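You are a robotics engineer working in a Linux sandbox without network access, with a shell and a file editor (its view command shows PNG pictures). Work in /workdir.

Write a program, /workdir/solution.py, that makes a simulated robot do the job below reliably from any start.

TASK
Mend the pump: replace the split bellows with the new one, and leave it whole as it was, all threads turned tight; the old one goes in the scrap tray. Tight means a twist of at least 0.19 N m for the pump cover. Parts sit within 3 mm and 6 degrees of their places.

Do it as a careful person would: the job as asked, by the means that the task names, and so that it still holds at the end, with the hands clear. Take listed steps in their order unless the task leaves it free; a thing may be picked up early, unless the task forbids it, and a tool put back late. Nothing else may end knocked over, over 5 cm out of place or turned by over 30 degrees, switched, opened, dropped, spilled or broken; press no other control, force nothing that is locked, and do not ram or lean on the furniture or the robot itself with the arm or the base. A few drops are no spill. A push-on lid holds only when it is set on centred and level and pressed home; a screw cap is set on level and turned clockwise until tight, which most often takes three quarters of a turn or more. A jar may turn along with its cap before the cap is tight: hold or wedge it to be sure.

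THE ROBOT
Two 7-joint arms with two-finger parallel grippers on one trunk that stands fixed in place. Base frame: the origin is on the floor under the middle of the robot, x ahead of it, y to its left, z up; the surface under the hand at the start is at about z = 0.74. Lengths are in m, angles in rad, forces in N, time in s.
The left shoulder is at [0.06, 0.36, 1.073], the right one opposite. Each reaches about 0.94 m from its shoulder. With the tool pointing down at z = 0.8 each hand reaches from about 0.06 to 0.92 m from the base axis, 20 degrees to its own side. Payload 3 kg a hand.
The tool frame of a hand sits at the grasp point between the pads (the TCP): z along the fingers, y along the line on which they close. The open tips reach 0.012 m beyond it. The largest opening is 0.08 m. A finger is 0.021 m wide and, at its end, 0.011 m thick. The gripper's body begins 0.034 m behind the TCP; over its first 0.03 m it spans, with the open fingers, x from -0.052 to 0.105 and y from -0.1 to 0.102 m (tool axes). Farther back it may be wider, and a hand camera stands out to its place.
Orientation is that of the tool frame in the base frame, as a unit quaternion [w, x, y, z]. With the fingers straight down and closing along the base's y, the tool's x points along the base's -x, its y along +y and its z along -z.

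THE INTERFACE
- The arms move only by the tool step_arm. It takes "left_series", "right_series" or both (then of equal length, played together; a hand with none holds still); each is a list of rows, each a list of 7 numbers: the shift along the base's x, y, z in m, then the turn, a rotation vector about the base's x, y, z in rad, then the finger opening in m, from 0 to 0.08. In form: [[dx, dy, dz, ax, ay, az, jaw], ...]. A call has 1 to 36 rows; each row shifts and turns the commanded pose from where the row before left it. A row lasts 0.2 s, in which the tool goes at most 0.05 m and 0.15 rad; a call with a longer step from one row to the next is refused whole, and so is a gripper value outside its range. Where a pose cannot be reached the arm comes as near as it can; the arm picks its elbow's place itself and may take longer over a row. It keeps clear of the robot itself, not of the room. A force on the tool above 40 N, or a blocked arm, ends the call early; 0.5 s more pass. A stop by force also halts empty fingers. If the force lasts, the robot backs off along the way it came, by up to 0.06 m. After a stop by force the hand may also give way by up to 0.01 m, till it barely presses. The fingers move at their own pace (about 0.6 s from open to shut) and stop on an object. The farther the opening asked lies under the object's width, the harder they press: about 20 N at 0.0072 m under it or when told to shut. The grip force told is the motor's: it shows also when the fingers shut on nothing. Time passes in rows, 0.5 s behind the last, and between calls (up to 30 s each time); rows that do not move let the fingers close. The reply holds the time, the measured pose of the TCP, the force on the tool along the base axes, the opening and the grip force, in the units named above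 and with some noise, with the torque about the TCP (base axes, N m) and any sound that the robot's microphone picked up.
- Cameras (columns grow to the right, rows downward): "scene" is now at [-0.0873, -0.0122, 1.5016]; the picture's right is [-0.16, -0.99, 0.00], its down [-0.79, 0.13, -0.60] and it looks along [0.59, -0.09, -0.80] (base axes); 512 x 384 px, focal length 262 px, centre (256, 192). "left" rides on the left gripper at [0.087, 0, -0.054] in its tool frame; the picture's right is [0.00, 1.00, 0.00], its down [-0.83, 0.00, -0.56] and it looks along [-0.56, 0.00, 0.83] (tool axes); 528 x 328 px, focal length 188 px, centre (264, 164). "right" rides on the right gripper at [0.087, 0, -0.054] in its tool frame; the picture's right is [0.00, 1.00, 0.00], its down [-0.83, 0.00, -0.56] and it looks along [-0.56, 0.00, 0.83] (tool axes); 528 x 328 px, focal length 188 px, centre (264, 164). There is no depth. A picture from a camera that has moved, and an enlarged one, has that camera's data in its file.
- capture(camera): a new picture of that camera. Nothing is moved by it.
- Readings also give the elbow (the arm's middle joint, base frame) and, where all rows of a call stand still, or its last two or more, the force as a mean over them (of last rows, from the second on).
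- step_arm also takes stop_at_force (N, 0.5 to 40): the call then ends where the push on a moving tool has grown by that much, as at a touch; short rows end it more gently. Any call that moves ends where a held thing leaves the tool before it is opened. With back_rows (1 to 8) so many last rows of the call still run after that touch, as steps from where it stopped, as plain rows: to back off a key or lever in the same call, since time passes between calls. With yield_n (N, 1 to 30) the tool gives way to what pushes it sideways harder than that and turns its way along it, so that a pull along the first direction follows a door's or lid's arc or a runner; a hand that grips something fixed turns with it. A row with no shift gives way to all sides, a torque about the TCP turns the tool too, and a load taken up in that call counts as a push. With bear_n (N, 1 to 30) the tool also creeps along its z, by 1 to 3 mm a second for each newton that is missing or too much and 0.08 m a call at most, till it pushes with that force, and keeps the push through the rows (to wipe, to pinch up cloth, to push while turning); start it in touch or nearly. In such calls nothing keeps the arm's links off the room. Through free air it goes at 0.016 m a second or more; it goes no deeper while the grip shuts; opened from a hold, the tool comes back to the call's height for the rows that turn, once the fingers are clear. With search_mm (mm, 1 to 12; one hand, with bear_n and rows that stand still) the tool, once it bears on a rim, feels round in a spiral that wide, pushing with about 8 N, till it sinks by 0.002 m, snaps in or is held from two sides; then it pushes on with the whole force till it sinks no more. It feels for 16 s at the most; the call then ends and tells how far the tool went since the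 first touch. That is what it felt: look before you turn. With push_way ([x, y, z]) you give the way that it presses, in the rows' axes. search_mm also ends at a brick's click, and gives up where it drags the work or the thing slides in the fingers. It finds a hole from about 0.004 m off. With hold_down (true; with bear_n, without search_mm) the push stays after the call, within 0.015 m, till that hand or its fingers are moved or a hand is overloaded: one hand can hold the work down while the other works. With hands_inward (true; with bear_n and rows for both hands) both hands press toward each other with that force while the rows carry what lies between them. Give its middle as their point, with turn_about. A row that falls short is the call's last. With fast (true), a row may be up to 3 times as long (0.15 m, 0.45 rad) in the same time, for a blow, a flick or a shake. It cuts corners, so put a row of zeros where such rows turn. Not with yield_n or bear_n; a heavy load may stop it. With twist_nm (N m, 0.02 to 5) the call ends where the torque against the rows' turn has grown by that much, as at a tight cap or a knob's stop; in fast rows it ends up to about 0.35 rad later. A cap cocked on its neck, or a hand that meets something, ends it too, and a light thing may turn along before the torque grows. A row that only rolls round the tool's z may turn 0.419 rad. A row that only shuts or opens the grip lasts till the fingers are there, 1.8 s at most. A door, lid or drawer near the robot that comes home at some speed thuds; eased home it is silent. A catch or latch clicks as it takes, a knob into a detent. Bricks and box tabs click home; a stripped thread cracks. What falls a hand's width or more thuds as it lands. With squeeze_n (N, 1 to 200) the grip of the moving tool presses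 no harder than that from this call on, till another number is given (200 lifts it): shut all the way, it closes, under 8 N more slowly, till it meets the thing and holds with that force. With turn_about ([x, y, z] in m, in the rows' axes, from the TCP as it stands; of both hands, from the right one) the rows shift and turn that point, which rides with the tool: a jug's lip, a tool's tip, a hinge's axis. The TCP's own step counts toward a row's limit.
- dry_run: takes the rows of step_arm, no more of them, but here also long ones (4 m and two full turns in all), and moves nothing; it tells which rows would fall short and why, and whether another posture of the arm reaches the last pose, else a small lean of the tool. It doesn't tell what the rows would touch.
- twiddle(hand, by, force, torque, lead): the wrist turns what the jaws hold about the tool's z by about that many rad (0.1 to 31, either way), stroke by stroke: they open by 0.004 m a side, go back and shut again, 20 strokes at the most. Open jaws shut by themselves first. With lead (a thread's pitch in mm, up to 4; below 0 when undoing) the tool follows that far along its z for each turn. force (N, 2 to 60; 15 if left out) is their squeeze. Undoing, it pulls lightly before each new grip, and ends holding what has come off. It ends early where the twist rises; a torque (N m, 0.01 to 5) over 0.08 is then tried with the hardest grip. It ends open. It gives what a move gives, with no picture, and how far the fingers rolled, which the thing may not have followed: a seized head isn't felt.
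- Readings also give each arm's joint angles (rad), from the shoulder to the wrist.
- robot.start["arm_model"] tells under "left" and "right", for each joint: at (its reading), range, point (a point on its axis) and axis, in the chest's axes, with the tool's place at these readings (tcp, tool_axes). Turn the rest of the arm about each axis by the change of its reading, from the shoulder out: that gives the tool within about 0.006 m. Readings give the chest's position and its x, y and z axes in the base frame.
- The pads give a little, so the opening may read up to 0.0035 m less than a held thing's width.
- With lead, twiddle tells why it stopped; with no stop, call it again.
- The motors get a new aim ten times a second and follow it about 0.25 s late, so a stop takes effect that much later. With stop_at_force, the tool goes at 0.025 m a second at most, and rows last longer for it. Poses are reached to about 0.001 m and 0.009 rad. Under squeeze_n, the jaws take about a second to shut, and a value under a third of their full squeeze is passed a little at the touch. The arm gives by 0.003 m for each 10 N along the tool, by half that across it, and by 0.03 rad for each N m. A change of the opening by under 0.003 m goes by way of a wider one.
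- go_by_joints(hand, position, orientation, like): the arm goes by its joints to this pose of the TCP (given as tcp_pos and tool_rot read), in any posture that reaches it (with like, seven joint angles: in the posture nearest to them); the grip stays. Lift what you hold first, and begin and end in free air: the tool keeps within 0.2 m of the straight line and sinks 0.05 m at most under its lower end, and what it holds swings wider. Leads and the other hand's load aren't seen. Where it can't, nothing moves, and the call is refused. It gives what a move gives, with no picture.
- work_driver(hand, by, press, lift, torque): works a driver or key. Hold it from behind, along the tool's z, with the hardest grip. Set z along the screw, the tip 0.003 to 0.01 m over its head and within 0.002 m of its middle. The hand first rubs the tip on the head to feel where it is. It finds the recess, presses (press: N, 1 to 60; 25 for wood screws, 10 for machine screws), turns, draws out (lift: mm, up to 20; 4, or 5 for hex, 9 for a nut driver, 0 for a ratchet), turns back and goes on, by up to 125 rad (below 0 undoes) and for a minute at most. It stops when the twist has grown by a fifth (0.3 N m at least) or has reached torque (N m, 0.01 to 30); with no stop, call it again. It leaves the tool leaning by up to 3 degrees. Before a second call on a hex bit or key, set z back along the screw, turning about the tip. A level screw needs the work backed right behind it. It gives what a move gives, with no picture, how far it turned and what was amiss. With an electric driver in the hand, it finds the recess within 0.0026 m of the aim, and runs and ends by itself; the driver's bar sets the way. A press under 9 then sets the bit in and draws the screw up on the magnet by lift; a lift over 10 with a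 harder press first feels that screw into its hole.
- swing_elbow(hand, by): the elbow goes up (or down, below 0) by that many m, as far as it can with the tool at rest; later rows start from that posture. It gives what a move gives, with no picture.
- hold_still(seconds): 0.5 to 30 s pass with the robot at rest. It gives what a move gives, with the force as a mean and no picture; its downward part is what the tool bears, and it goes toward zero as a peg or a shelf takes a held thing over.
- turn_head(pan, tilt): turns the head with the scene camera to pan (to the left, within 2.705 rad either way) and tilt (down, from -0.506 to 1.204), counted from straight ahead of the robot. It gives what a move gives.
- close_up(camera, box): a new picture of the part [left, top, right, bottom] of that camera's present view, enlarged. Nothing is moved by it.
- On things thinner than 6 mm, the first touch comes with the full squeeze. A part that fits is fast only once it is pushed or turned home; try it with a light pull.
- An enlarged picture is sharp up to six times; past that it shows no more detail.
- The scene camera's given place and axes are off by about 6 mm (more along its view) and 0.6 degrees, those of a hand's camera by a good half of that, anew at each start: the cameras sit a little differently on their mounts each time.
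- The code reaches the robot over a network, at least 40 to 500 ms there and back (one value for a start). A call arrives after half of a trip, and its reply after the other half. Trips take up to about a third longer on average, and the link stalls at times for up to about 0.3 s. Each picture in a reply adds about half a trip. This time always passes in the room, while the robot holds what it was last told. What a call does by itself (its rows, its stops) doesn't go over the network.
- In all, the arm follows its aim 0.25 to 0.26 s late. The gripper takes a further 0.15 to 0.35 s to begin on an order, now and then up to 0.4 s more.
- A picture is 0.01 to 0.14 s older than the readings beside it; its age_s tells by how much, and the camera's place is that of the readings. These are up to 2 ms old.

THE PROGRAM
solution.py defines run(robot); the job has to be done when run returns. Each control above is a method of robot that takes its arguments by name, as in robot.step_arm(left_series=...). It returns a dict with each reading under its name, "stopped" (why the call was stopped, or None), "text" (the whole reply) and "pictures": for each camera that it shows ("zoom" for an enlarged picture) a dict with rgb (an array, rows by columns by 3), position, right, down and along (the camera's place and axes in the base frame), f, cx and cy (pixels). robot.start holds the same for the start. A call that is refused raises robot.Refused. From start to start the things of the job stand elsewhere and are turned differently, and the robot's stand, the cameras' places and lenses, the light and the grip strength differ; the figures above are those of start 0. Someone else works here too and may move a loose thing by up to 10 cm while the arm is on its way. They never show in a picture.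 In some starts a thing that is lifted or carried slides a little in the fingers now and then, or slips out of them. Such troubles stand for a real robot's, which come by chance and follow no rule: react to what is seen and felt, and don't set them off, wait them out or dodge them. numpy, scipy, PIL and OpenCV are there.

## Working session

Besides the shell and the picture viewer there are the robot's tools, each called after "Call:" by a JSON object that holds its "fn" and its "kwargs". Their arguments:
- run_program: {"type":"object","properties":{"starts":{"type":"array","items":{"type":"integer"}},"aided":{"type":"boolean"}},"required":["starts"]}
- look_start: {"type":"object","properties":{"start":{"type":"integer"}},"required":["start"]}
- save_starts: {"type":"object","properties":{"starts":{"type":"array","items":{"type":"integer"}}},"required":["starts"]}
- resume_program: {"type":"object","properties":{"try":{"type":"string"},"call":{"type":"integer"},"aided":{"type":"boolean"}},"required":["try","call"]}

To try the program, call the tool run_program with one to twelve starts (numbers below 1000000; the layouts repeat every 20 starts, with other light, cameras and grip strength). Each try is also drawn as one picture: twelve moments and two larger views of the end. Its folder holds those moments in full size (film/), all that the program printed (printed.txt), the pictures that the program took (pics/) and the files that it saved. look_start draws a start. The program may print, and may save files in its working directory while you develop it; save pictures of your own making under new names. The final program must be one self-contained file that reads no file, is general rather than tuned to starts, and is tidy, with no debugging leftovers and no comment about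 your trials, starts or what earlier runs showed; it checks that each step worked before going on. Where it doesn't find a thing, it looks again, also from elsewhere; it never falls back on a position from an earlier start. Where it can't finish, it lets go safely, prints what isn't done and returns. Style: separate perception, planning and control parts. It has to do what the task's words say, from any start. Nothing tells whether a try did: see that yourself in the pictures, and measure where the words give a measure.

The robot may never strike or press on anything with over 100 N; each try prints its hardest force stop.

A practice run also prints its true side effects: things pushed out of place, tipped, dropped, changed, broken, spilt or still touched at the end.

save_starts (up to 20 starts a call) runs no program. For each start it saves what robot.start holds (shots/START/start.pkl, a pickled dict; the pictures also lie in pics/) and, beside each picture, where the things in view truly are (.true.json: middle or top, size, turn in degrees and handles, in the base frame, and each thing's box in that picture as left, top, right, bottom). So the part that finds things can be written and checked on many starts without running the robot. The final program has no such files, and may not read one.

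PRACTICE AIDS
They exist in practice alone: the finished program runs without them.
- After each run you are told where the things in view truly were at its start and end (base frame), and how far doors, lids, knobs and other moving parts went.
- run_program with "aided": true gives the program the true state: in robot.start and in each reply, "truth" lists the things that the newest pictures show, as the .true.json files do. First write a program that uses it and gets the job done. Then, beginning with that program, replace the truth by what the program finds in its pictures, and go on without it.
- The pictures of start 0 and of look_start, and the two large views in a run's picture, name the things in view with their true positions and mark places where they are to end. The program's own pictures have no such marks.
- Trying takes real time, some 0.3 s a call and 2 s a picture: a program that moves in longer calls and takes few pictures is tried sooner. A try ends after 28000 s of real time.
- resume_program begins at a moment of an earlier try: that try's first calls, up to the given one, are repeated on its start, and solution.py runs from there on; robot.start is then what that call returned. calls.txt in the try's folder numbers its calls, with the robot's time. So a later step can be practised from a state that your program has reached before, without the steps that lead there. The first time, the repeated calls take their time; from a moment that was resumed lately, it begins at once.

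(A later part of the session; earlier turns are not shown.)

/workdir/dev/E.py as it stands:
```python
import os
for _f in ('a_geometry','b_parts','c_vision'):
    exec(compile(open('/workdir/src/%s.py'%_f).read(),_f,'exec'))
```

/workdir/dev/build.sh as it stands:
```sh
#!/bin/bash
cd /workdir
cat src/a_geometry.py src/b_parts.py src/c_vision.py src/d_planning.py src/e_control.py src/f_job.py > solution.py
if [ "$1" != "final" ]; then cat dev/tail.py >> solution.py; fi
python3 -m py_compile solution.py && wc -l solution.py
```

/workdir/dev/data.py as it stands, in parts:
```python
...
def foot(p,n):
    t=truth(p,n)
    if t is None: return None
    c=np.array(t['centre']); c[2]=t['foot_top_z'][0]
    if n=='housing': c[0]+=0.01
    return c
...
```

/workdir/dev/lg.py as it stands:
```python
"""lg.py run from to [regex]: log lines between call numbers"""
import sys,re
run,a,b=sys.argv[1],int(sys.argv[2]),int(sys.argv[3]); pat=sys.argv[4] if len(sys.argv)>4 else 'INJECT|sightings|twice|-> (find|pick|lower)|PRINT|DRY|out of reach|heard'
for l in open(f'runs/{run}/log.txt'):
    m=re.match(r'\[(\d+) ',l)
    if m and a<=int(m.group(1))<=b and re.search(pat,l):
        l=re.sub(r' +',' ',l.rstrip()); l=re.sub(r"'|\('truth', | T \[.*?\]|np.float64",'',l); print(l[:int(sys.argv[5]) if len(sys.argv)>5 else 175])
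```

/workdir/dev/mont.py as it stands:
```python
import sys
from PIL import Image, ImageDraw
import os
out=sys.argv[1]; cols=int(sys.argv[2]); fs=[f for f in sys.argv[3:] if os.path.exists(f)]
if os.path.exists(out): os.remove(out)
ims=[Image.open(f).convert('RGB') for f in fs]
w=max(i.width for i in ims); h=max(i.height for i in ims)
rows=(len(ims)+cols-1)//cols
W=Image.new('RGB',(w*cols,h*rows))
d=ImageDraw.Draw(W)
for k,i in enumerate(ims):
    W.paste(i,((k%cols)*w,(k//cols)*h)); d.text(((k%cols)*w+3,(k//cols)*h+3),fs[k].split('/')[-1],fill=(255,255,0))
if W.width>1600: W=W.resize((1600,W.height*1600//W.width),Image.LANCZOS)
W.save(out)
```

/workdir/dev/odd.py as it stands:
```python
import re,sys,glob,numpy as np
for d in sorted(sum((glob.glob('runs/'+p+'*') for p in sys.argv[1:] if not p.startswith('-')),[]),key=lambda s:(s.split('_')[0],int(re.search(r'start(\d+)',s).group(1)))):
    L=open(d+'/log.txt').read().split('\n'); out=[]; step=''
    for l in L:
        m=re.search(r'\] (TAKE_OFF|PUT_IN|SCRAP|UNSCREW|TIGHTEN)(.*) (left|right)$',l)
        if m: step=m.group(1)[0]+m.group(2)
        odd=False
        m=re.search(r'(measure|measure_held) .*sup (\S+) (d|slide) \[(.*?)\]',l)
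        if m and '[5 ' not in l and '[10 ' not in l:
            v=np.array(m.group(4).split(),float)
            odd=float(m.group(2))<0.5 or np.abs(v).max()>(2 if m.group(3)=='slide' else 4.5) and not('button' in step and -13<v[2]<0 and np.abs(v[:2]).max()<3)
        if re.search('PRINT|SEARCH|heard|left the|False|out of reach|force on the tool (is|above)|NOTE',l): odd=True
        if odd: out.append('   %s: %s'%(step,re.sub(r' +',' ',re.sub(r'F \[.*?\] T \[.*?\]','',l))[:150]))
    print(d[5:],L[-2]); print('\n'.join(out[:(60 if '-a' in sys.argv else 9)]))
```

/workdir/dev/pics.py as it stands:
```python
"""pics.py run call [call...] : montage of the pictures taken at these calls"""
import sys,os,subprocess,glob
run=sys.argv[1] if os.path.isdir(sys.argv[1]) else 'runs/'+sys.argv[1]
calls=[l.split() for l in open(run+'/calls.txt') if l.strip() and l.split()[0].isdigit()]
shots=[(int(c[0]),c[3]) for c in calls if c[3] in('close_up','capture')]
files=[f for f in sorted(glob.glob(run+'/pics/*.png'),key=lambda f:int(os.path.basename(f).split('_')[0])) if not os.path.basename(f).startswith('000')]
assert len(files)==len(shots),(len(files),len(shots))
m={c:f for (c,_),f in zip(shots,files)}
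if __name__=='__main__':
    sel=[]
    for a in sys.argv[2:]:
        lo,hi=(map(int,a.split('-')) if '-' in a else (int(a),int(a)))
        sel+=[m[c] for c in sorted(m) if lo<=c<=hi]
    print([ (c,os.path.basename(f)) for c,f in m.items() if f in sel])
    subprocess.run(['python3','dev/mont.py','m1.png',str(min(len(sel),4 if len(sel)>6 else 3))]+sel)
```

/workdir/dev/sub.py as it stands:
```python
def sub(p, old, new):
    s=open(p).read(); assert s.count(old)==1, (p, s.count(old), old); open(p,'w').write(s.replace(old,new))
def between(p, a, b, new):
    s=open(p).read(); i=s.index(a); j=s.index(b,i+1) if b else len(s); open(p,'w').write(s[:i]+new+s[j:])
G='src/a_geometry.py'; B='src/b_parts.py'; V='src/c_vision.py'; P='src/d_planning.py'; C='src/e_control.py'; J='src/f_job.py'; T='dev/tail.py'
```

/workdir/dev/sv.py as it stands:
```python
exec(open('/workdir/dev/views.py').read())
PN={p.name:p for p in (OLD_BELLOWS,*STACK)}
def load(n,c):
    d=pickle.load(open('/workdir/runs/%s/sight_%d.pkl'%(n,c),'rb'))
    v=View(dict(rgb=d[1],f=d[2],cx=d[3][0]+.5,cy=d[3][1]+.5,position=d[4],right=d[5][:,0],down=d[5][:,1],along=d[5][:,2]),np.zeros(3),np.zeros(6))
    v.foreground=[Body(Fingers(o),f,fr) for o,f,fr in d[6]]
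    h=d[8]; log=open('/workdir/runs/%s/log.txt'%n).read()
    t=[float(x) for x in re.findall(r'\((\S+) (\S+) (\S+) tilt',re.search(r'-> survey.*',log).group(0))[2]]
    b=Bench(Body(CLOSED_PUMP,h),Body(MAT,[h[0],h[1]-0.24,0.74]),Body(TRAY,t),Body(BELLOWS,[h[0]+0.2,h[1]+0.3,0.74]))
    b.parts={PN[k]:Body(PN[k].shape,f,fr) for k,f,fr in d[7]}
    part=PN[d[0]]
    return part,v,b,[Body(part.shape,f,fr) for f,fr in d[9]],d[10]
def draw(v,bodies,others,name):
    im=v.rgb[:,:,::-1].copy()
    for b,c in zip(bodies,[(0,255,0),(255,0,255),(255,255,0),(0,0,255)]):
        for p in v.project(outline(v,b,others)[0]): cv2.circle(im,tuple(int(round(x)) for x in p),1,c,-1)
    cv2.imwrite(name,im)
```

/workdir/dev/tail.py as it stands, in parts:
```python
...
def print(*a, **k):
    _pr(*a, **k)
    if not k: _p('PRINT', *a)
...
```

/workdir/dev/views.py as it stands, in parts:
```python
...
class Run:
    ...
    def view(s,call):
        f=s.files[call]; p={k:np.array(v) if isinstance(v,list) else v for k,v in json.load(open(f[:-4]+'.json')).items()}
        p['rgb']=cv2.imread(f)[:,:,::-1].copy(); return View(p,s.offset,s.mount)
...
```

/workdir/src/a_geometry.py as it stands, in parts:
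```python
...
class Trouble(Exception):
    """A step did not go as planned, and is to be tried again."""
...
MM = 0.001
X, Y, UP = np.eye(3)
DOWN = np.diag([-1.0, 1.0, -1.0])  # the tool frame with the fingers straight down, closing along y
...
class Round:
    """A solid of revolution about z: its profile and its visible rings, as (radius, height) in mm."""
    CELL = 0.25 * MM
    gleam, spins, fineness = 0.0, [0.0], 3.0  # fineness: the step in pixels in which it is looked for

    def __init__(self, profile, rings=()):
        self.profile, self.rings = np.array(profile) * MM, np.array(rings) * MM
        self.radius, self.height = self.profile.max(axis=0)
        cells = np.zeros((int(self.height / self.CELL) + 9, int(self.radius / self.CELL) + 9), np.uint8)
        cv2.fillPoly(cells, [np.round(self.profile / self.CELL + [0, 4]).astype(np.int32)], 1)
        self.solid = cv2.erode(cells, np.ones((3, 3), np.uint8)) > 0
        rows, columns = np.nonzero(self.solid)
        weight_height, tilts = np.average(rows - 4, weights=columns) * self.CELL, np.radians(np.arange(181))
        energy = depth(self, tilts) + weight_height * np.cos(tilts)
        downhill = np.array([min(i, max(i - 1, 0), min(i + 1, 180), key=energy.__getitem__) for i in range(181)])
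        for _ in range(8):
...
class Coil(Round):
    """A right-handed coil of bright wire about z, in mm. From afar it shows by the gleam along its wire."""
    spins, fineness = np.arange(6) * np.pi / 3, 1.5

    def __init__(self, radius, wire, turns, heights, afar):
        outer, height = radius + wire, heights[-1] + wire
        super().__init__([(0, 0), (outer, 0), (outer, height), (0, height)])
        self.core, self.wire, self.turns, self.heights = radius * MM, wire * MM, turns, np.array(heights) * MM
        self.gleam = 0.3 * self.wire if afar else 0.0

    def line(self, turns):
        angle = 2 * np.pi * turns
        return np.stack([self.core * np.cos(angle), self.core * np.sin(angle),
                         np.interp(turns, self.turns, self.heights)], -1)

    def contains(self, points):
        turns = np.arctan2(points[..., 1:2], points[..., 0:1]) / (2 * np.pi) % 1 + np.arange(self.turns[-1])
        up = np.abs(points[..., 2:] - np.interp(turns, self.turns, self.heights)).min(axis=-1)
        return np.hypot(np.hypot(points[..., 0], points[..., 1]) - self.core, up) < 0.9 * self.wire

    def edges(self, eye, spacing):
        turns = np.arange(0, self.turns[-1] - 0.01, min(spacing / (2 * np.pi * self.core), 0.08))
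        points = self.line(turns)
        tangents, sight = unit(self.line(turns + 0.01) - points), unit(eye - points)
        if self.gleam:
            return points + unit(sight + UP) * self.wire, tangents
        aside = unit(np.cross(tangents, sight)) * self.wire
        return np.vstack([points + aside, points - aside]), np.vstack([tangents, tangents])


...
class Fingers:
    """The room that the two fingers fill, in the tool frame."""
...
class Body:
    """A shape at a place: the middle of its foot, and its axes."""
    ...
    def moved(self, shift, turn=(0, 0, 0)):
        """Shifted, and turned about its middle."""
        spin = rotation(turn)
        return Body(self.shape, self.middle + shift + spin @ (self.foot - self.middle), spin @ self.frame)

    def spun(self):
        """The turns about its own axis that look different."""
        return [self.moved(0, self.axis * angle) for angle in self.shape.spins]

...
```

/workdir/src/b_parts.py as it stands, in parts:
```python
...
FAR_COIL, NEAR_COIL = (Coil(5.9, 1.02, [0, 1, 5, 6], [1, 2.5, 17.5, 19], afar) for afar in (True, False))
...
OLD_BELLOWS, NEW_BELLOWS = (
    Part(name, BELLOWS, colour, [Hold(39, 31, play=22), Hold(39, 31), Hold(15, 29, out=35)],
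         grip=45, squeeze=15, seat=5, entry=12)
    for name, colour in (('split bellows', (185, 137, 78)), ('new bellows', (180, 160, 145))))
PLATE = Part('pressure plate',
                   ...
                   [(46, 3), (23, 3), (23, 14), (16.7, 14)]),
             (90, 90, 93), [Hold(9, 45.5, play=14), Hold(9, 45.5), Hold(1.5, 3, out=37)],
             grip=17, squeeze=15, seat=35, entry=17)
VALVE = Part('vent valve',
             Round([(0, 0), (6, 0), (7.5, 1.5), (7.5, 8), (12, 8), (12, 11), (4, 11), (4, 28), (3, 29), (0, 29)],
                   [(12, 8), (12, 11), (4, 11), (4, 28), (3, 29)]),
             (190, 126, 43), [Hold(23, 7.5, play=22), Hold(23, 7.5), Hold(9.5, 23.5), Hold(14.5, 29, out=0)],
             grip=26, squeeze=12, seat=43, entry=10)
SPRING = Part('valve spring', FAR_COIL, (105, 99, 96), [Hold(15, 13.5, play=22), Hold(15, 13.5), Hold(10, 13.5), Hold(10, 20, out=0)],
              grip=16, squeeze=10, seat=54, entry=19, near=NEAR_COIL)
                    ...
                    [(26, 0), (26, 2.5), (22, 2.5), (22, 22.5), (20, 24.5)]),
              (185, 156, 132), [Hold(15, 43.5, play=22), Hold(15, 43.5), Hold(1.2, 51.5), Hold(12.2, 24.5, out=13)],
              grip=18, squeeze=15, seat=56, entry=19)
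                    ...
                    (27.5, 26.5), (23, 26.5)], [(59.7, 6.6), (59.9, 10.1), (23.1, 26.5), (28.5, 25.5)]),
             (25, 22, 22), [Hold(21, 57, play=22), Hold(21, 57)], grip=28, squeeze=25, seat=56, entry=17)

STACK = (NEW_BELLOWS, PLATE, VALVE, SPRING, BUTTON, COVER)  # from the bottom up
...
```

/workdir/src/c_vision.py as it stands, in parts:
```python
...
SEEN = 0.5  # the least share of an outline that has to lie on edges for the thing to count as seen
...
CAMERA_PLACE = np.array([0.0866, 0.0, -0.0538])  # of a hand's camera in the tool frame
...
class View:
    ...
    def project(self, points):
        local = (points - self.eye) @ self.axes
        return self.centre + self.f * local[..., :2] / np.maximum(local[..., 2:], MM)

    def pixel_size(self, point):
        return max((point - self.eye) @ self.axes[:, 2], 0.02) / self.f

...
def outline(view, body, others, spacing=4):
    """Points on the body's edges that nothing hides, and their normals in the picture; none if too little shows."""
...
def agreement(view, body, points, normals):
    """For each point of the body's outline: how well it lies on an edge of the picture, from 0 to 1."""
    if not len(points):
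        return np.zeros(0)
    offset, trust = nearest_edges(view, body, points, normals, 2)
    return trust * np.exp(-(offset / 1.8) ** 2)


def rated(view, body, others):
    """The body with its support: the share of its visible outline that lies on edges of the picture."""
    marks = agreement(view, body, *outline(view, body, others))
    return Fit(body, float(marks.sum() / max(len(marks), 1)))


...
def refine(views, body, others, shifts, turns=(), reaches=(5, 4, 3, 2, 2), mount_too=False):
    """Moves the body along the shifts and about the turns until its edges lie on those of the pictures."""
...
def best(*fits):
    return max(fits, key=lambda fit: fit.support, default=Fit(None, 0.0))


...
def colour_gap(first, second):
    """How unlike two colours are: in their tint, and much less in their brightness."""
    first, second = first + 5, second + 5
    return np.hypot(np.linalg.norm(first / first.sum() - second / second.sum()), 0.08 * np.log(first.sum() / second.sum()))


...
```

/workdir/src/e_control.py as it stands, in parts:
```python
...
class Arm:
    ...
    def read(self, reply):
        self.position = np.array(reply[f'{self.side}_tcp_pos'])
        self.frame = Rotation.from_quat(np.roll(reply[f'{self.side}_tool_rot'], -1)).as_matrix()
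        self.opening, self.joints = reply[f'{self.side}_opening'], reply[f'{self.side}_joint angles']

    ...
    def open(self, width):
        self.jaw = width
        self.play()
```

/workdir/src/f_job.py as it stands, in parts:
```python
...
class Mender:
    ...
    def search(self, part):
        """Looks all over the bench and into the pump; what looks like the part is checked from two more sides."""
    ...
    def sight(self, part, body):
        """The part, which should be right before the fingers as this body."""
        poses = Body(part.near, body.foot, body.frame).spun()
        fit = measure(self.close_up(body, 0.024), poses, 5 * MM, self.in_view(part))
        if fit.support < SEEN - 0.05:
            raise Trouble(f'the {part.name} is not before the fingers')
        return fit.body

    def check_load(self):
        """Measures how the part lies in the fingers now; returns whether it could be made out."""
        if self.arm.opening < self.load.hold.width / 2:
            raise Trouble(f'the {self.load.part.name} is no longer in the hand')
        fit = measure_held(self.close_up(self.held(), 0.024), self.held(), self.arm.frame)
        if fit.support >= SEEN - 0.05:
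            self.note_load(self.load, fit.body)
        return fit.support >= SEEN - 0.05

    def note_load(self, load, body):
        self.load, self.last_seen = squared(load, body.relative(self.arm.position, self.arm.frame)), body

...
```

Call:
{"fn": "run_program", "kwargs": {"starts": [8,9,10,11,12,13]}}

```text
start 8: the program ran to its end; ended at 561 s after 420 calls; force stops 0; side effects: none; picture: runs/035_start8/film.png
truly, at the start (base frame, m): new bellows middle [0.622, 0.04, 0.763], turned 38.0 degrees; pump button middle [0.48, -0.12, 0.818], turned -90.0 degrees; pump cover middle [0.48, -0.12, 0.814], turned -90.0 degrees; scrap tray top [0.437, 0.109, 0.744], turned -72.0 degrees; pump lid housing middle [0.47, -0.12, 0.779], turned -90.0 degrees; scrap tray middle [0.437, 0.109, 0.755], turned -72.0 degrees; leaflet middle [0.824, -0.194, 0.873], turned -84.0 degrees
truly, at the end (base frame, m): new bellows middle [0.48, -0.119, 0.778], turned 38.0 degrees; pump button middle [0.479, -0.118, 0.818], turned -89.0 degrees; pump cover middle [0.479, -0.119, 0.814], turned -23.0 degrees; split bellows middle [0.437, 0.109, 0.767], turned -89.0 degrees; scrap tray top [0.437, 0.109, 0.744], turned -72.0 degrees; spare stopper middle [0.45, -0.65, 0.755], turned 90.0 degrees; cream spares box left inner wall middle [0.457, -0.772, 0.741], turned to 0.0 degrees (shut 90.0, open 0.0); cream spares box left wall top middle [0.457, -0.804, 0.741], turned to 0.0 degrees (shut 90.0, open 0.0)
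truly, parts that move: cream spares box left inner wall turns from 90 (shut) to 0 (open) degrees: 0 at the start, 0 to 0 on the way, 0 at the end; cream spares box left back ear turns from 90 (shut) to 0 (open) degrees: 0 at the start, 0 to 0 on the way, 0 at the end; cream spares box left outer wall turns from 90 (shut) to 0 (open) degrees: -0 at the start, -0 to -0 on the way, -0 at the end; cream spares box left lid wing turns from 90 (shut) to 0 (open) degrees: 0 at the start, 0 to 0 on the way, 0 at the end; cream spares box left front ear turns from 90 (shut) to 0 (open) degrees: -0 at the start, -0 to -0 on the way, -0 at the end; cream spares box left wall top turns from 90 (shut) to 0 (open) degrees: 0 at the start, 0 to 0 on the way, 0 at the end
The pump is mended.

start 9: the program ran to its end; ended at 695 s after 416 calls; force stops 0; side effects: none; picture: runs/035_start9/film.png
truly, at the start (base frame, m): new bellows middle [0.644, 0.166, 0.763], turned 109.0 degrees; pump button middle [0.53, -0.02, 0.818], turned -90.0 degrees; pump cover middle [0.53, -0.02, 0.814], turned -90.0 degrees; scrap tray top [0.482, 0.26, 0.744], turned -90.0 degrees; scrap tray middle [0.482, 0.26, 0.755], turned -90.0 degrees; leaflet middle [0.876, -0.017, 0.873], turned -81.0 degrees; pump lid housing middle [0.52, -0.02, 0.779], turned -90.0 degrees
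truly, at the end (base frame, m): new bellows middle [0.529, -0.019, 0.778], turned 109.0 degrees; pump button middle [0.529, -0.02, 0.818], turned -85.0 degrees; pump cover middle [0.528, -0.02, 0.814], turned -19.0 degrees; split bellows middle [0.481, 0.259, 0.767], turned -89.0 degrees; scrap tray top [0.482, 0.26, 0.744], turned -90.0 degrees; spare stopper middle [0.5, -0.55, 0.755], turned 90.0 degrees; cream spares box left inner wall middle [0.507, -0.672, 0.741], turned to 0.0 degrees (shut 90.0, open 0.0); scrap tray middle [0.482, 0.26, 0.755], turned -90.0 degrees; cream spares box left wall top middle [0.507, -0.704, 0.741], turned to 0.0 degrees (shut 90.0, open 0.0); cream spares box left front ear middle [0.424, -0.747, 0.741], turned to -0.0 degrees (shut 90.0, open 0.0); cream spares box left outer wall middle [0.507, -0.737, 0.741], turned to -0.0 degrees (shut 90.0, open 0.0); cream spares box left back ear middle [0.589, -0.747, 0.741], turned to 0.0 degrees (shut 90.0, open 0.0)
truly, parts that move: cream spares box left inner wall turns from 90 (shut) to 0 (open) degrees: 0 at the start, 0 to 0 on the way, 0 at the end; cream spares box left wall top turns from 90 (shut) to 0 (open) degrees: 0 at the start, 0 to 0 on the way, 0 at the end; cream spares box left front ear turns from 90 (shut) to 0 (open) degrees: -0 at the start, -0 to -0 on the way, -0 at the end; cream spares box left outer wall turns from 90 (shut) to 0 (open) degrees: -0 at the start, -0 to -0 on the way, -0 at the end; cream spares box left back ear turns from 90 (shut) to 0 (open) degrees: 0 at the start, 0 to 0 on the way, 0 at the end; cream spares box left lid wing turns from 90 (shut) to 0 (open) degrees: 0 at the start, 0 to 0 on the way, 0 at the end
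The pump is mended.

start 10: the program ran to its end; ended at 569 s after 406 calls; force stops 0; side effects: none; picture: runs/035_start10/film.png
truly, at the start (base frame, m): new bellows middle [0.745, 0.129, 0.763], turned 73.0 degrees; pump button middle [0.63, -0.07, 0.818], turned -90.0 degrees; pump cover middle [0.63, -0.07, 0.814], turned -90.0 degrees; scrap tray top [0.547, 0.102, 0.744], turned -168.0 degrees; scrap tray middle [0.547, 0.102, 0.755], turned -168.0 degrees; pump lid housing middle [0.62, -0.07, 0.779], turned -90.0 degrees
truly, at the end (base frame, m): new bellows middle [0.628, -0.071, 0.778], turned 73.0 degrees; pump button middle [0.628, -0.07, 0.818], turned -94.0 degrees; pump cover middle [0.629, -0.07, 0.814], turned -23.0 degrees; split bellows middle [0.547, 0.102, 0.767], turned -89.0 degrees; scrap tray top [0.547, 0.102, 0.744], turned -168.0 degrees; spare stopper middle [0.6, -0.6, 0.755], turned 90.0 degrees; cream spares box left inner wall middle [0.607, -0.722, 0.741], turned to 0.0 degrees (shut 90.0, open 0.0); cream spares box left wall top middle [0.607, -0.754, 0.741], turned to 0.0 degrees (shut 90.0, open 0.0); cream spares box left front ear middle [0.524, -0.797, 0.741], turned to -0.0 degrees (shut 90.0, open 0.0)
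truly, parts that move: cream spares box left inner wall turns from 90 (shut) to 0 (open) degrees: 0 at the start, 0 to 0 on the way, 0 at the end; cream spares box left wall top turns from 90 (shut) to 0 (open) degrees: 0 at the start, 0 to 0 on the way, 0 at the end; cream spares box left front ear turns from 90 (shut) to 0 (open) degrees: -0 at the start, -0 to -0 on the way, -0 at the end; cream spares box left back ear turns from 90 (shut) to 0 (open) degrees: 0 at the start, 0 to 0 on the way, 0 at the end; cream spares box left outer wall turns from 90 (shut) to 0 (open) degrees: -0 at the start, -0 to -0 on the way, -0 at the end; cream spares box left lid wing turns from 90 (shut) to 0 (open) degrees: 0 at the start, 0 to 0 on the way, 0 at the end
The pump is mended.

start 11: the program ran to its end; ended at 585 s after 438 calls; force stops 0; side effects: none; picture: runs/035_start11/film.png
truly, at the start (base frame, m): new bellows middle [0.582, 0.073, 0.763], turned 86.0 degrees; pump button middle [0.43, -0.07, 0.818], turned -90.0 degrees; pump cover middle [0.43, -0.07, 0.814], turned -90.0 degrees; scrap tray top [0.441, 0.125, 0.744], turned -84.0 degrees; scrap tray middle [0.441, 0.125, 0.755], turned -84.0 degrees; pump lid housing middle [0.42, -0.07, 0.779], turned -90.0 degrees; leaflet middle [0.794, -0.103, 0.873], turned -99.0 degrees
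truly, at the end (base frame, m): new bellows middle [0.43, -0.067, 0.778], turned 87.0 degrees; pump button middle [0.429, -0.068, 0.818], turned -88.0 degrees; pump cover middle [0.43, -0.069, 0.814], turned -23.0 degrees; split bellows middle [0.441, 0.125, 0.767], turned -89.0 degrees; scrap tray top [0.441, 0.125, 0.744], turned -84.0 degrees; spare stopper middle [0.4, -0.6, 0.755], turned 90.0 degrees; cream spares box left inner wall middle [0.407, -0.722, 0.741], turned to 0.0 degrees (shut 90.0, open 0.0); cream spares box left wall top middle [0.407, -0.754, 0.741], turned to 0.0 degrees (shut 90.0, open 0.0); cream spares box left outer wall middle [0.407, -0.787, 0.741], turned to -0.0 degrees (shut 90.0, open 0.0); cream spares box left back ear middle [0.489, -0.797, 0.741], turned to 0.0 degrees (shut 90.0, open 0.0); cream spares box left front ear middle [0.324, -0.797, 0.741], turned to -0.0 degrees (shut 90.0, open 0.0)
truly, parts that move: cream spares box left inner wall turns from 90 (shut) to 0 (open) degrees: 0 at the start, 0 to 0 on the way, 0 at the end; cream spares box left outer wall turns from 90 (shut) to 0 (open) degrees: -0 at the start, -0 to -0 on the way, -0 at the end; cream spares box left back ear turns from 90 (shut) to 0 (open) degrees: 0 at the start, 0 to 0 on the way, 0 at the end; cream spares box left front ear turns from 90 (shut) to 0 (open) degrees: -0 at the start, -0 to -0 on the way, -0 at the end; cream spares box left lid wing turns from 90 (shut) to 0 (open) degrees: 0 at the start, 0 to 0 on the way, 0 at the end; cream spares box left wall top turns from 90 (shut) to 0 (open) degrees: 0 at the start, 0 to 0 on the way, 0 at the end
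The pump is mended.

start 12: the program ran to its end; ended at 584 s after 437 calls; force stops 0; side effects: none; picture: runs/035_start12/film.png
truly, at the start (base frame, m): new bellows middle [0.628, 0.131, 0.763], turned -11.0 degrees; pump button middle [0.53, -0.12, 0.818], turned -90.0 degrees; pump cover middle [0.53, -0.12, 0.814], turned -90.0 degrees; scrap tray top [0.46, 0.112, 0.744], turned -87.0 degrees; pump lid housing middle [0.52, -0.12, 0.779], turned -90.0 degrees; scrap tray middle [0.46, 0.112, 0.755], turned -87.0 degrees; leaflet middle [0.831, -0.102, 0.873], turned -90.0 degrees
truly, at the end (base frame, m): new bellows middle [0.529, -0.12, 0.778], turned -7.0 degrees; pump button middle [0.529, -0.121, 0.818], turned -89.0 degrees; pump cover middle [0.529, -0.12, 0.814], turned -17.0 degrees; split bellows middle [0.459, 0.112, 0.767], turned -88.0 degrees; scrap tray top [0.46, 0.112, 0.744], turned -87.0 degrees; spare stopper middle [0.5, -0.65, 0.755], turned 90.0 degrees; cream spares box left inner wall middle [0.507, -0.772, 0.741], turned to 0.0 degrees (shut 90.0, open 0.0)
truly, parts that move: cream spares box left inner wall turns from 90 (shut) to 0 (open) degrees: 0 at the start, 0 to 0 on the way, 0 at the end; cream spares box left back ear turns from 90 (shut) to 0 (open) degrees: 0 at the start, 0 to 0 on the way, 0 at the end; cream spares box left outer wall turns from 90 (shut) to 0 (open) degrees: -0 at the start, -0 to -0 on the way, -0 at the end; cream spares box left lid wing turns from 90 (shut) to 0 (open) degrees: 0 at the start, 0 to 0 on the way, 0 at the end; cream spares box left front ear turns from 90 (shut) to 0 (open) degrees: -0 at the start, -0 to -0 on the way, -0 at the end
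The pump is mended.

start 13: the program ran to its end; ended at 681 s after 410 calls; force stops 0; side effects: none; picture: runs/035_start13/film.png
truly, at the start (base frame, m): new bellows middle [0.711, 0.213, 0.763], turned -61.0 degrees; pump button middle [0.63, -0.02, 0.818], turned -90.0 degrees; pump cover middle [0.63, -0.02, 0.814], turned -90.0 degrees; scrap tray top [0.523, 0.243, 0.744], turned -89.0 degrees; pump lid housing middle [0.62, -0.02, 0.779], turned -90.0 degrees; scrap tray middle [0.523, 0.243, 0.755], turned -89.0 degrees
truly, at the end (base frame, m): new bellows middle [0.631, -0.02, 0.778], turned -60.0 degrees; pump button middle [0.631, -0.02, 0.818], turned -89.0 degrees; pump cover middle [0.631, -0.02, 0.814], turned -23.0 degrees; split bellows middle [0.523, 0.243, 0.767], turned -90.0 degrees; scrap tray top [0.523, 0.243, 0.744], turned -89.0 degrees; spare stopper middle [0.6, -0.55, 0.755], turned 90.0 degrees; cream spares box left inner wall middle [0.607, -0.672, 0.741], turned to 0.0 degrees (shut 90.0, open 0.0); scrap tray middle [0.523, 0.243, 0.755], turned -89.0 degrees; cream spares box left front ear middle [0.524, -0.747, 0.741], turned to -0.0 degrees (shut 90.0, open 0.0); cream spares box left wall top middle [0.607, -0.704, 0.741], turned to 0.0 degrees (shut 90.0, open 0.0); cream spares box left outer wall middle [0.607, -0.737, 0.741], turned to -0.0 degrees (shut 90.0, open 0.0)
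truly, parts that move: cream spares box left inner wall turns from 90 (shut) to 0 (open) degrees: 0 at the start, 0 to 0 on the way, 0 at the end; cream spares box left front ear turns from 90 (shut) to 0 (open) degrees: -0 at the start, -0 to -0 on the way, -0 at the end; cream spares box left outer wall turns from 90 (shut) to 0 (open) degrees: -0 at the start, -0 to -0 on the way, -0 at the end; cream spares box left back ear turns from 90 (shut) to 0 (open) degrees: 0 at the start, 0 to 0 on the way, 0 at the end; cream spares box left lid wing turns from 90 (shut) to 0 (open) degrees: 0 at the start, 0 to 0 on the way, 0 at the end; cream spares box left wall top turns from 90 (shut) to 0 (open) degrees: 0 at the start, 0 to 0 on the way, 0 at the end
The pump is mended.
```

```bash
cd /workdir; python3 dev/odd.py 035 -a | cut -c1-170; cat > dev/colours.py <<'EOF'
import re,sys,glob,numpy as np,collections
exec(open('/workdir/dev/E.py').read())
D=collections.defaultdict(list)
for f in sum((glob.glob('runs/%s*/log.txt'%a) for a in sys.argv[1:]),[]):
    for n,c in re.findall(r'colour ([a-z ]+) \[(.*?)\] housing',open(f).read()): D[n].append([float(x) for x in c.split(',')])
for p in (OLD_BELLOWS,*STACK):
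    a=np.array(D[p.name]); m=np.median(a,axis=0); g=np.array([colour_gap(c,p.colour) for c in a]); g2=np.array([colour_gap(c,m) for c in a])
    print(p.name,len(a),m,'sum range',a.sum(1).min(),a.sum(1).max(),'gap now',np.percentile(g,[50,90,100]).round(3),'to median',np.percentile(g2,[50,90,100]).round(3))
EOF
python3 dev/colours.py 035
```

```text
035_start8 [420 561] END
   P new bellows: [209 281] measure (0.6223 0.0406 0.7400 tilt 0.0) sup 0.75 d [-4.7 -2.3 0. ] 1.0s
   S: [416 553] PRINT The pump is mended.
035_start9 [416 695] END
   S: [192 317] step [0.5289, -0.0197, 0.8743] op 0.0799 left hand out of reach, approached as far as the arm can: row 6 (row 6: joint 7 at its end (1 is at
   S: [412 687] PRINT The pump is mended.
035_start10 [406 569] END
   P new bellows: [210 294] step [0.6292, -0.0686, 0.8748] op 0.0801 left hand out of reach, approached as far as the arm can: row 5 (row 5: joint 7 at its end (1 is at
   S: [402 560] PRINT The pump is mended.
035_start11 [438 585] END
   S: [434 576] PRINT The pump is mended.
035_start12 [437 584] END
   T valve spring: [117 154] measure (0.5292 -0.1191 0.8043 tilt 0.0) sup 0.49 d [ 0.4 -0.1 0. ] 1.5s
   T valve spring: [127 169] measure_held (0.4680 -0.3311 0.8363 tilt 0.4) sup 0.47 slide [0. 0.2 0.1] 2.2s
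   P valve spring: [310 410] measure (0.4685 -0.3295 0.7403 tilt 0.0) sup 0.47 d [-0.7 0.1 0. ] 1.4s
   P valve spring: [314 418] measure_held (0.4685 -0.3289 0.8368 tilt 0.0) sup 0.49 slide [0.3 0.2 0.3] 2.2s
   S: [433 575] PRINT The pump is mended.
035_start13 [410 681] END
   P new bellows: [213 355] step [0.6304, -0.0212, 0.8732] op 0.0799 left hand out of reach, approached as far as the arm can: row 6 (row 6: joint 7 at its end (1 is at
   S: [406 670] PRINT The pump is mended.
split bellows 18 [138.   106.25  65.75] sum range 209.0 431.0 gap now [0.039 0.055 0.061] to median [0.028 0.045 0.054]
new bellows 14 [159.5 144.  127. ] sum range 327.5 543.0 gap now [0.014 0.03  0.037] to median [0.019 0.022 0.029]
pressure plate 24 [102.5  95.   93. ] sum range 186.5 370.5 gap now [0.036 0.051 0.065] to median [0.015 0.026 0.045]
vent valve 24 [166.5  112.75  27.25] sum range 219.0 355.0 gap now [0.042 0.067 0.069] to median [0.034 0.054 0.062]
valve spring 24 [115. 104.  93.] sum range 251.0 410.0 gap now [0.034 0.052 0.067] to median [0.018 0.028 0.041]
pump button 24 [200.5 174.  146.5] sum range 422.0 609.0 gap now [0.018 0.026 0.027] to median [0.013 0.025 0.028]
pump cover 48 [37.   31.5  27.75] sum range 69.0 132.5 gap now [0.054 0.066 0.078] to median [0.019 0.034 0.048]
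```

```bash
cd /workdir; cat > /tmp/p.py <<'EOF'
exec(open('/workdir/dev/sub.py').read())
sub(B,"(185, 137, 78)","(140, 106, 65)"); sub(B,"(180, 160, 145))","(160, 144, 127))")
sub(B,"(90, 90, 93)","(100, 95, 93)"); sub(B,"(190, 126, 43)","(167, 113, 30)"); sub(B,"(105, 99, 96)","(115, 104, 95)")
sub(B,"(185, 156, 132)","(200, 174, 146)"); sub(B,"(25, 22, 22)","(33, 29, 26)")
EOF
python3 /tmp/p.py; python3 dev/lg.py 035_start12 110 132 'measure|FIND|PICK|PARK' 120; python3 dev/lg.py 035_start12 300 330 'measure|FIND|PICK|PARK' 120;  python3 dev/pics.py 035_start12 115-127 310-314
```

```text
[111 145] measure (0.6298 -0.3000 0.7408 tilt 0.0) sup 0.77 d [-0. -0.6 0. ] 0.7s
[111 145] FIND valve spring right
[114 149] measure (0.5288 -0.1190 0.8043 tilt 0.0) sup 0.67 d [-1.1 1. 0. ] 0.7s
[115 149] PICK valve spring right
[117 154] measure (0.5292 -0.1191 0.8043 tilt 0.0) sup 0.49 d [ 0.4 -0.1 0. ] 1.5s
[120 158] measure (0.5286 -0.1192 0.8043 tilt 0.0) sup 0.53 d [-0.6 -0.1 0. ] 2.0s
[125 166] measure_held (0.5278 -0.1186 0.8363 tilt 0.3) sup 0.56 slide [0.2 0.2 0.1] 0.6s
[125 166] PARK right
[127 169] measure_held (0.4680 -0.3311 0.8363 tilt 0.4) sup 0.47 slide [0. 0.2 0.1] 2.2s
[300 399] FIND vent valve right
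[302 400] measure (0.5285 -0.1198 0.7934 tilt 0.0) sup 0.83 d [-0.2 -0.5 0. ] 1.0s
[303 400] FIND valve spring right
[305 404] measure (0.4688 -0.3294 0.7403 tilt 0.0) sup 0.79 d [0.5 0.2 0. ] 0.7s
[305 404] PICK valve spring right
[307 406] measure (0.4691 -0.3297 0.7403 tilt 0.0) sup 0.51 d [ 0.3 -0.2 0. ] 1.1s
[310 410] measure (0.4685 -0.3295 0.7403 tilt 0.0) sup 0.47 d [-0.7 0.1 0. ] 1.4s
[314 418] measure_held (0.4685 -0.3289 0.8368 tilt 0.0) sup 0.49 slide [0.3 0.2 0.3] 2.2s
[316 422] measure_held (0.5268 -0.1205 0.8373 tilt 0.1) sup 0.54 slide [ 0. 0.1 -0.1] 0.6s
[326 436] FIND valve spring right
[328 437] measure (0.5286 -0.1188 0.8053 tilt 2.1) sup 0.72 d [-0.4 0.2 1.3] 0.6s
[329 437] FIND pump button right
[(115, '138_zoom.png'), (117, '141_zoom.png'), (120, '144_zoom.png'), (125, '150_zoom.png'), (127, '152_zoom.png'), (310, '352_zoom.png'), (314, '356_zoom.png')]
```

View /workdir/m1.png

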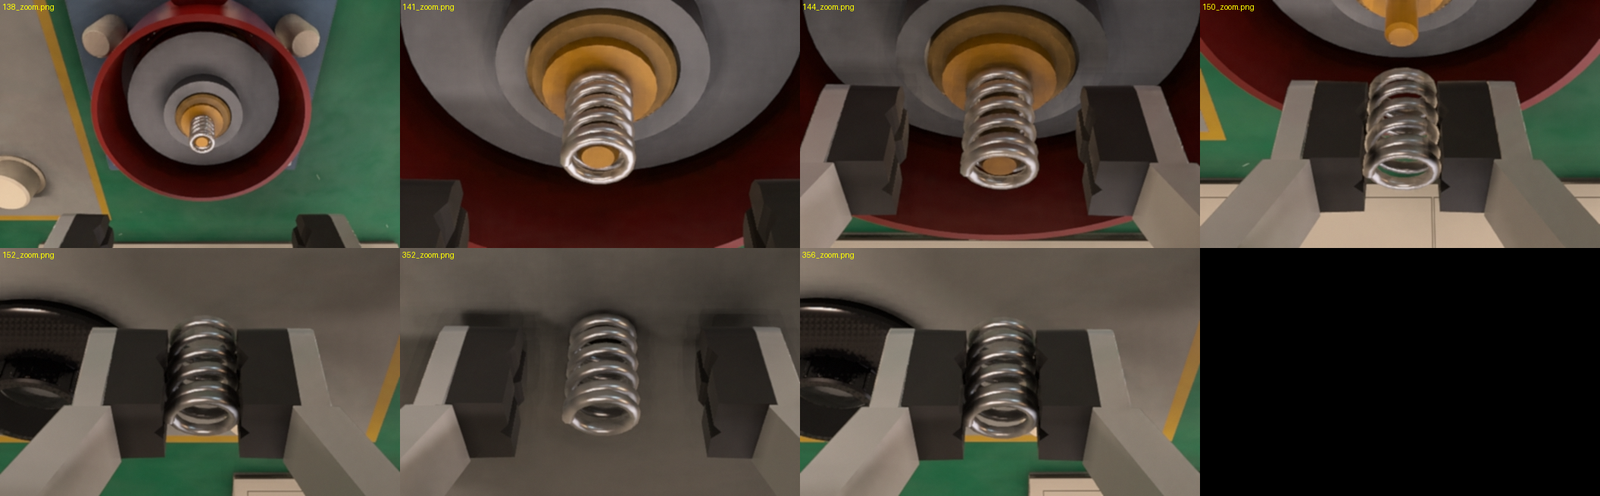

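```bash
cd /workdir; cat > dev/t_near.py <<'EOF'
exec(open('/workdir/dev/sv.py').read())
def near_views(pattern):
    out=[]
    for d in sorted(glob.glob('/workdir/runs/'+pattern)):
        n=os.path.basename(d); r=Run(n); on=False
        for l in r.log.split('\n'):
            if re.search(r'\] (PICK|FIND) ',l): on='PICK valve spring' in l
            m=re.search(r'\[(\d+) \d+\] +(measure|measure_held) \((\S+) (\S+) (\S+) tilt \S+\) sup (\S+)',l)
            if on and m:
                v=r.view(int(m.group(1))); held=m.group(2)!='measure'
                v.foreground=[Body(Fingers(0.0135 if held else 0.0355),v.told_place-DOWN@CAMERA_PLACE,DOWN)]
                b=Body(NEAR_COIL,[float(x) for x in m.groups()[2:5]]); others=[] if held or b.foot[2]<0.76 else [Body(VALVE.shape,b.foot-[0,0,0.011])]
                f=best(*[rated(v,refine([v],s,others,(X,Y),(UP,)),others) for s in b.spun()])
                out.append((n,int(m.group(1)),held,v,f.body,others,float(m.group(6))))
    return out
if __name__=='__main__':
    D=near_views('035*'); pickle.dump(D,open('/tmp/near.pkl','wb'))
    for n,c,held,v,b,o,s in D:
        wrong=[rated(v,refine([v],b.moved(sh),o,(X,Y),(UP,),(2,2)),o).support for sh in (0.004*UP,-0.004*UP,0.008*UP)]
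        print(n,c,held,s,round(rated(v,b,o).support,2),np.round(wrong,2),round(v.pixel_size(b.middle)*1000,3))
    for i,(n,c,held,v,b,o,s) in enumerate([d for d in D if d[0].endswith('12')][:6]):
        im=cv2.resize(v.rgb[:,:,::-1],None,fx=2,fy=2); P,N=outline(v,b,o); a=agreement(v,b,P,N)
        for p,w in zip(v.project(P),a): cv2.circle(im,tuple(int(round(x*2+.5)) for x in p),2,(0,int(255*w),int(255*(1-w))),-1)
        cv2.imwrite('/tmp/n%d.png'%i,im[100:560,328:728])
    os.system('python3 dev/mont.py m1.png 3 /tmp/n[0-5].png')
EOF
python3 dev/t_near.py
```

```text
035_start10 108 False 0.57 0.58 [0.38 0.41 0.27] 0.147
035_start10 110 False 0.57 0.57 [0.32 0.42 0.25] 0.147
035_start10 113 True 0.59 0.61 [0.34 0.39 0.3 ] 0.147
035_start10 115 True 0.58 0.56 [0.3  0.32 0.22] 0.147
035_start10 292 False 0.57 0.57 [0.39 0.42 0.25] 0.148
035_start10 295 False 0.52 0.52 [0.31 0.39 0.21] 0.147
035_start10 298 True 0.53 0.52 [0.29 0.31 0.21] 0.146
035_start10 300 True 0.58 0.56 [0.32 0.36 0.24] 0.147
035_start11 107 False 0.5 0.52 [0.37 0.4  0.27] 0.146
035_start11 110 False 0.55 0.54 [0.31 0.43 0.22] 0.148
035_start11 115 True 0.56 0.58 [0.32 0.36 0.23] 0.146
035_start11 117 True 0.55 0.54 [0.3  0.33 0.24] 0.147
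035_start11 322 False 0.52 0.53 [0.39 0.42 0.29] 0.149
035_start11 324 False 0.53 0.52 [0.3  0.37 0.23] 0.147
035_start11 327 True 0.55 0.54 [0.31 0.32 0.2 ] 0.144
035_start11 329 True 0.59 0.58 [0.3  0.33 0.26] 0.146
035_start12 117 False 0.49 0.51 [0.37 0.41 0.25] 0.148
035_start12 120 False 0.53 0.53 [0.3  0.38 0.24] 0.146
035_start12 125 True 0.56 0.55 [0.3  0.35 0.23] 0.146
035_start12 127 True 0.47 0.47 [0.27 0.27 0.21] 0.147
035_start12 307 False 0.51 0.51 [0.36 0.38 0.24] 0.147
035_start12 310 False 0.47 0.46 [0.29 0.36 0.2 ] 0.146
035_start12 314 True 0.49 0.5 [0.3  0.31 0.23] 0.146
035_start12 316 True 0.54 0.54 [0.31 0.34 0.23] 0.146
035_start13 110 False 0.6 0.61 [0.4  0.46 0.26] 0.147
035_start13 112 False 0.57 0.59 [0.34 0.42 0.22] 0.146
035_start13 115 True 0.56 0.59 [0.31 0.37 0.25] 0.145
035_start13 117 True 0.54 0.54 [0.31 0.32 0.27] 0.147
035_start13 295 False 0.62 0.62 [0.42 0.43 0.27] 0.146
035_start13 297 False 0.56 0.56 [0.32 0.39 0.21] 0.146
035_start13 301 True 0.55 0.55 [0.31 0.32 0.22] 0.145
035_start13 303 True 0.55 0.59 [0.31 0.38 0.25] 0.145
035_start8 114 False 0.57 0.56 [0.41 0.48 0.22] 0.147
035_start8 116 False 0.62 0.6 [0.34 0.43 0.22] 0.147
035_start8 121 True 0.61 0.61 [0.33 0.39 0.3 ] 0.146
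035_start8 123 True 0.58 0.56 [0.33 0.34 0.24] 0.146
035_start8 292 False 0.59 0.58 [0.41 0.43 0.31] 0.147
035_start8 295 False 0.57 0.57 [0.34 0.4  0.22] 0.145
035_start8 300 True 0.57 0.56 [0.34 0.33 0.24] 0.146
035_start8 302 True 0.62 0.61 [0.33 0.39 0.29] 0.146
035_start9 106 False 0.57 0.58 [0.39 0.45 0.28] 0.147
035_start9 108 False 0.6 0.61 [0.35 0.44 0.24] 0.145
035_start9 113 True 0.62 0.63 [0.34 0.39 0.25] 0.146
035_start9 115 True 0.57 0.57 [0.3  0.32 0.24] 0.148
035_start9 293 False 0.58 0.62 [0.44 0.43 0.28] 0.146
035_start9 296 False 0.57 0.57 [0.34 0.4  0.22] 0.147
035_start9 299 True 0.55 0.54 [0.3  0.31 0.24] 0.145
035_start9 301 True 0.65 0.63 [0.33 0.41 0.26] 0.147
```

View /workdir/m1.png

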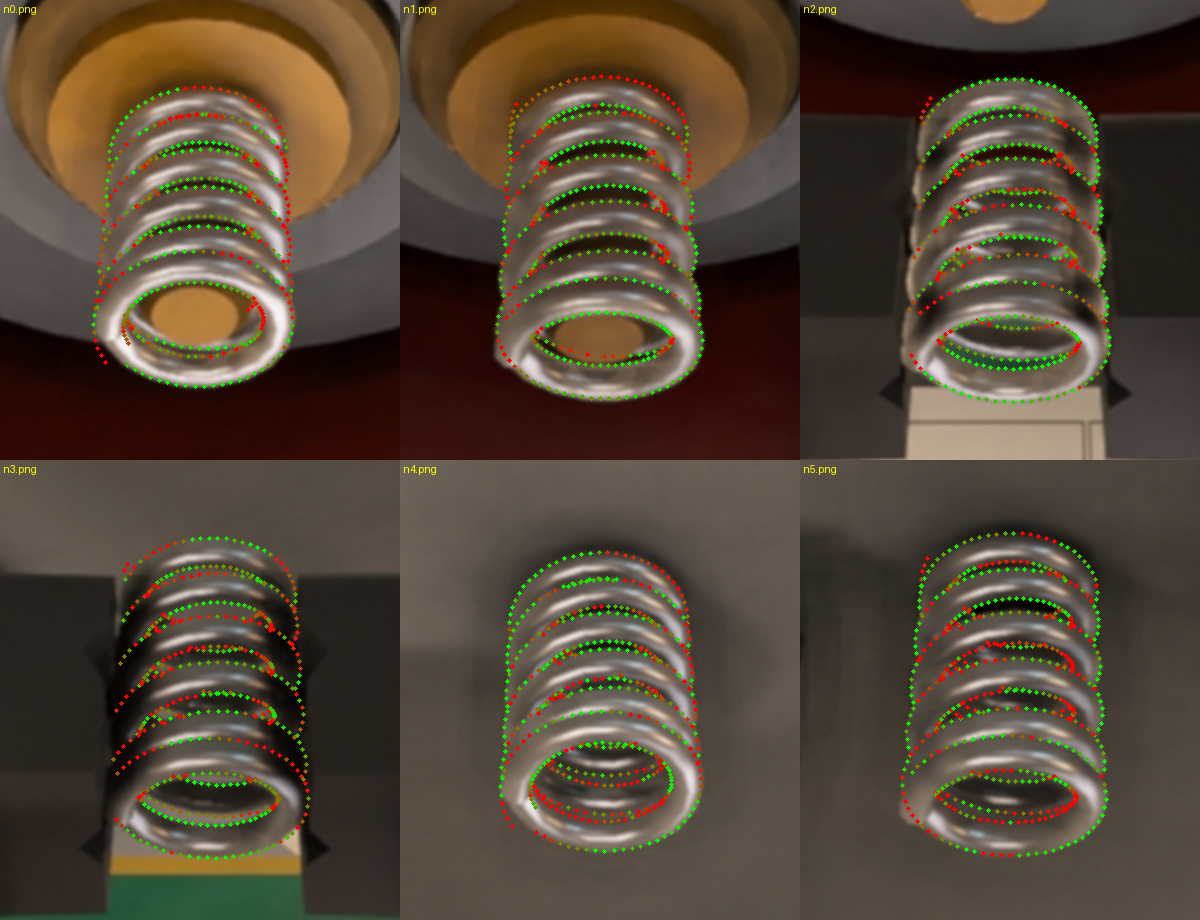

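```bash
cd /workdir; cat > /tmp/p.py <<'EOF'
exec(open('/workdir/dev/sub.py').read())
sub(G,'''    """A solid of revolution about z: its profile and its visible rings, as (radius, height) in mm."""
    CELL = 0.25 * MM
    gleam, spins, fineness = 0.0, [0.0], 3.0  # fineness: the step in pixels in which it is looked for
''','''    """A solid of revolution about z: its profile and its visible rings, as (radius, height) in mm."""
    CELL = 0.25 * MM
    gleam = 0.0  # the width of the bright line by which it shows, if it does not show by its edges
    spins = [0.0]  # the turns about its axis that look different
    fineness = 3.0  # the step in pixels in which it is looked for
    faintest = 0.45  # the least share of its outline that shows from close by
''')
sub(G,"    spins, fineness = np.arange(6) * np.pi / 3, 1.5\n","    spins, fineness, faintest = np.arange(6) * np.pi / 3, 1.5, 0.37\n")
sub(J,"""        if fit.support < SEEN - 0.05:
            raise Trouble(f'the {part.name} is not before""","""        if fit.support < part.near.faintest:
            raise Trouble(f'the {part.name} is not before""")
sub(J,"""        if fit.support >= SEEN - 0.05:
            self.note_load(self.load, fit.body)
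        return fit.support >= SEEN - 0.05
""","""        if fit.support < self.load.part.near.faintest:
            return False
        self.note_load(self.load, fit.body)
        return True
""")
EOF
python3 /tmp/p.py; dev/build.sh
```

```text
1689 solution.py
```

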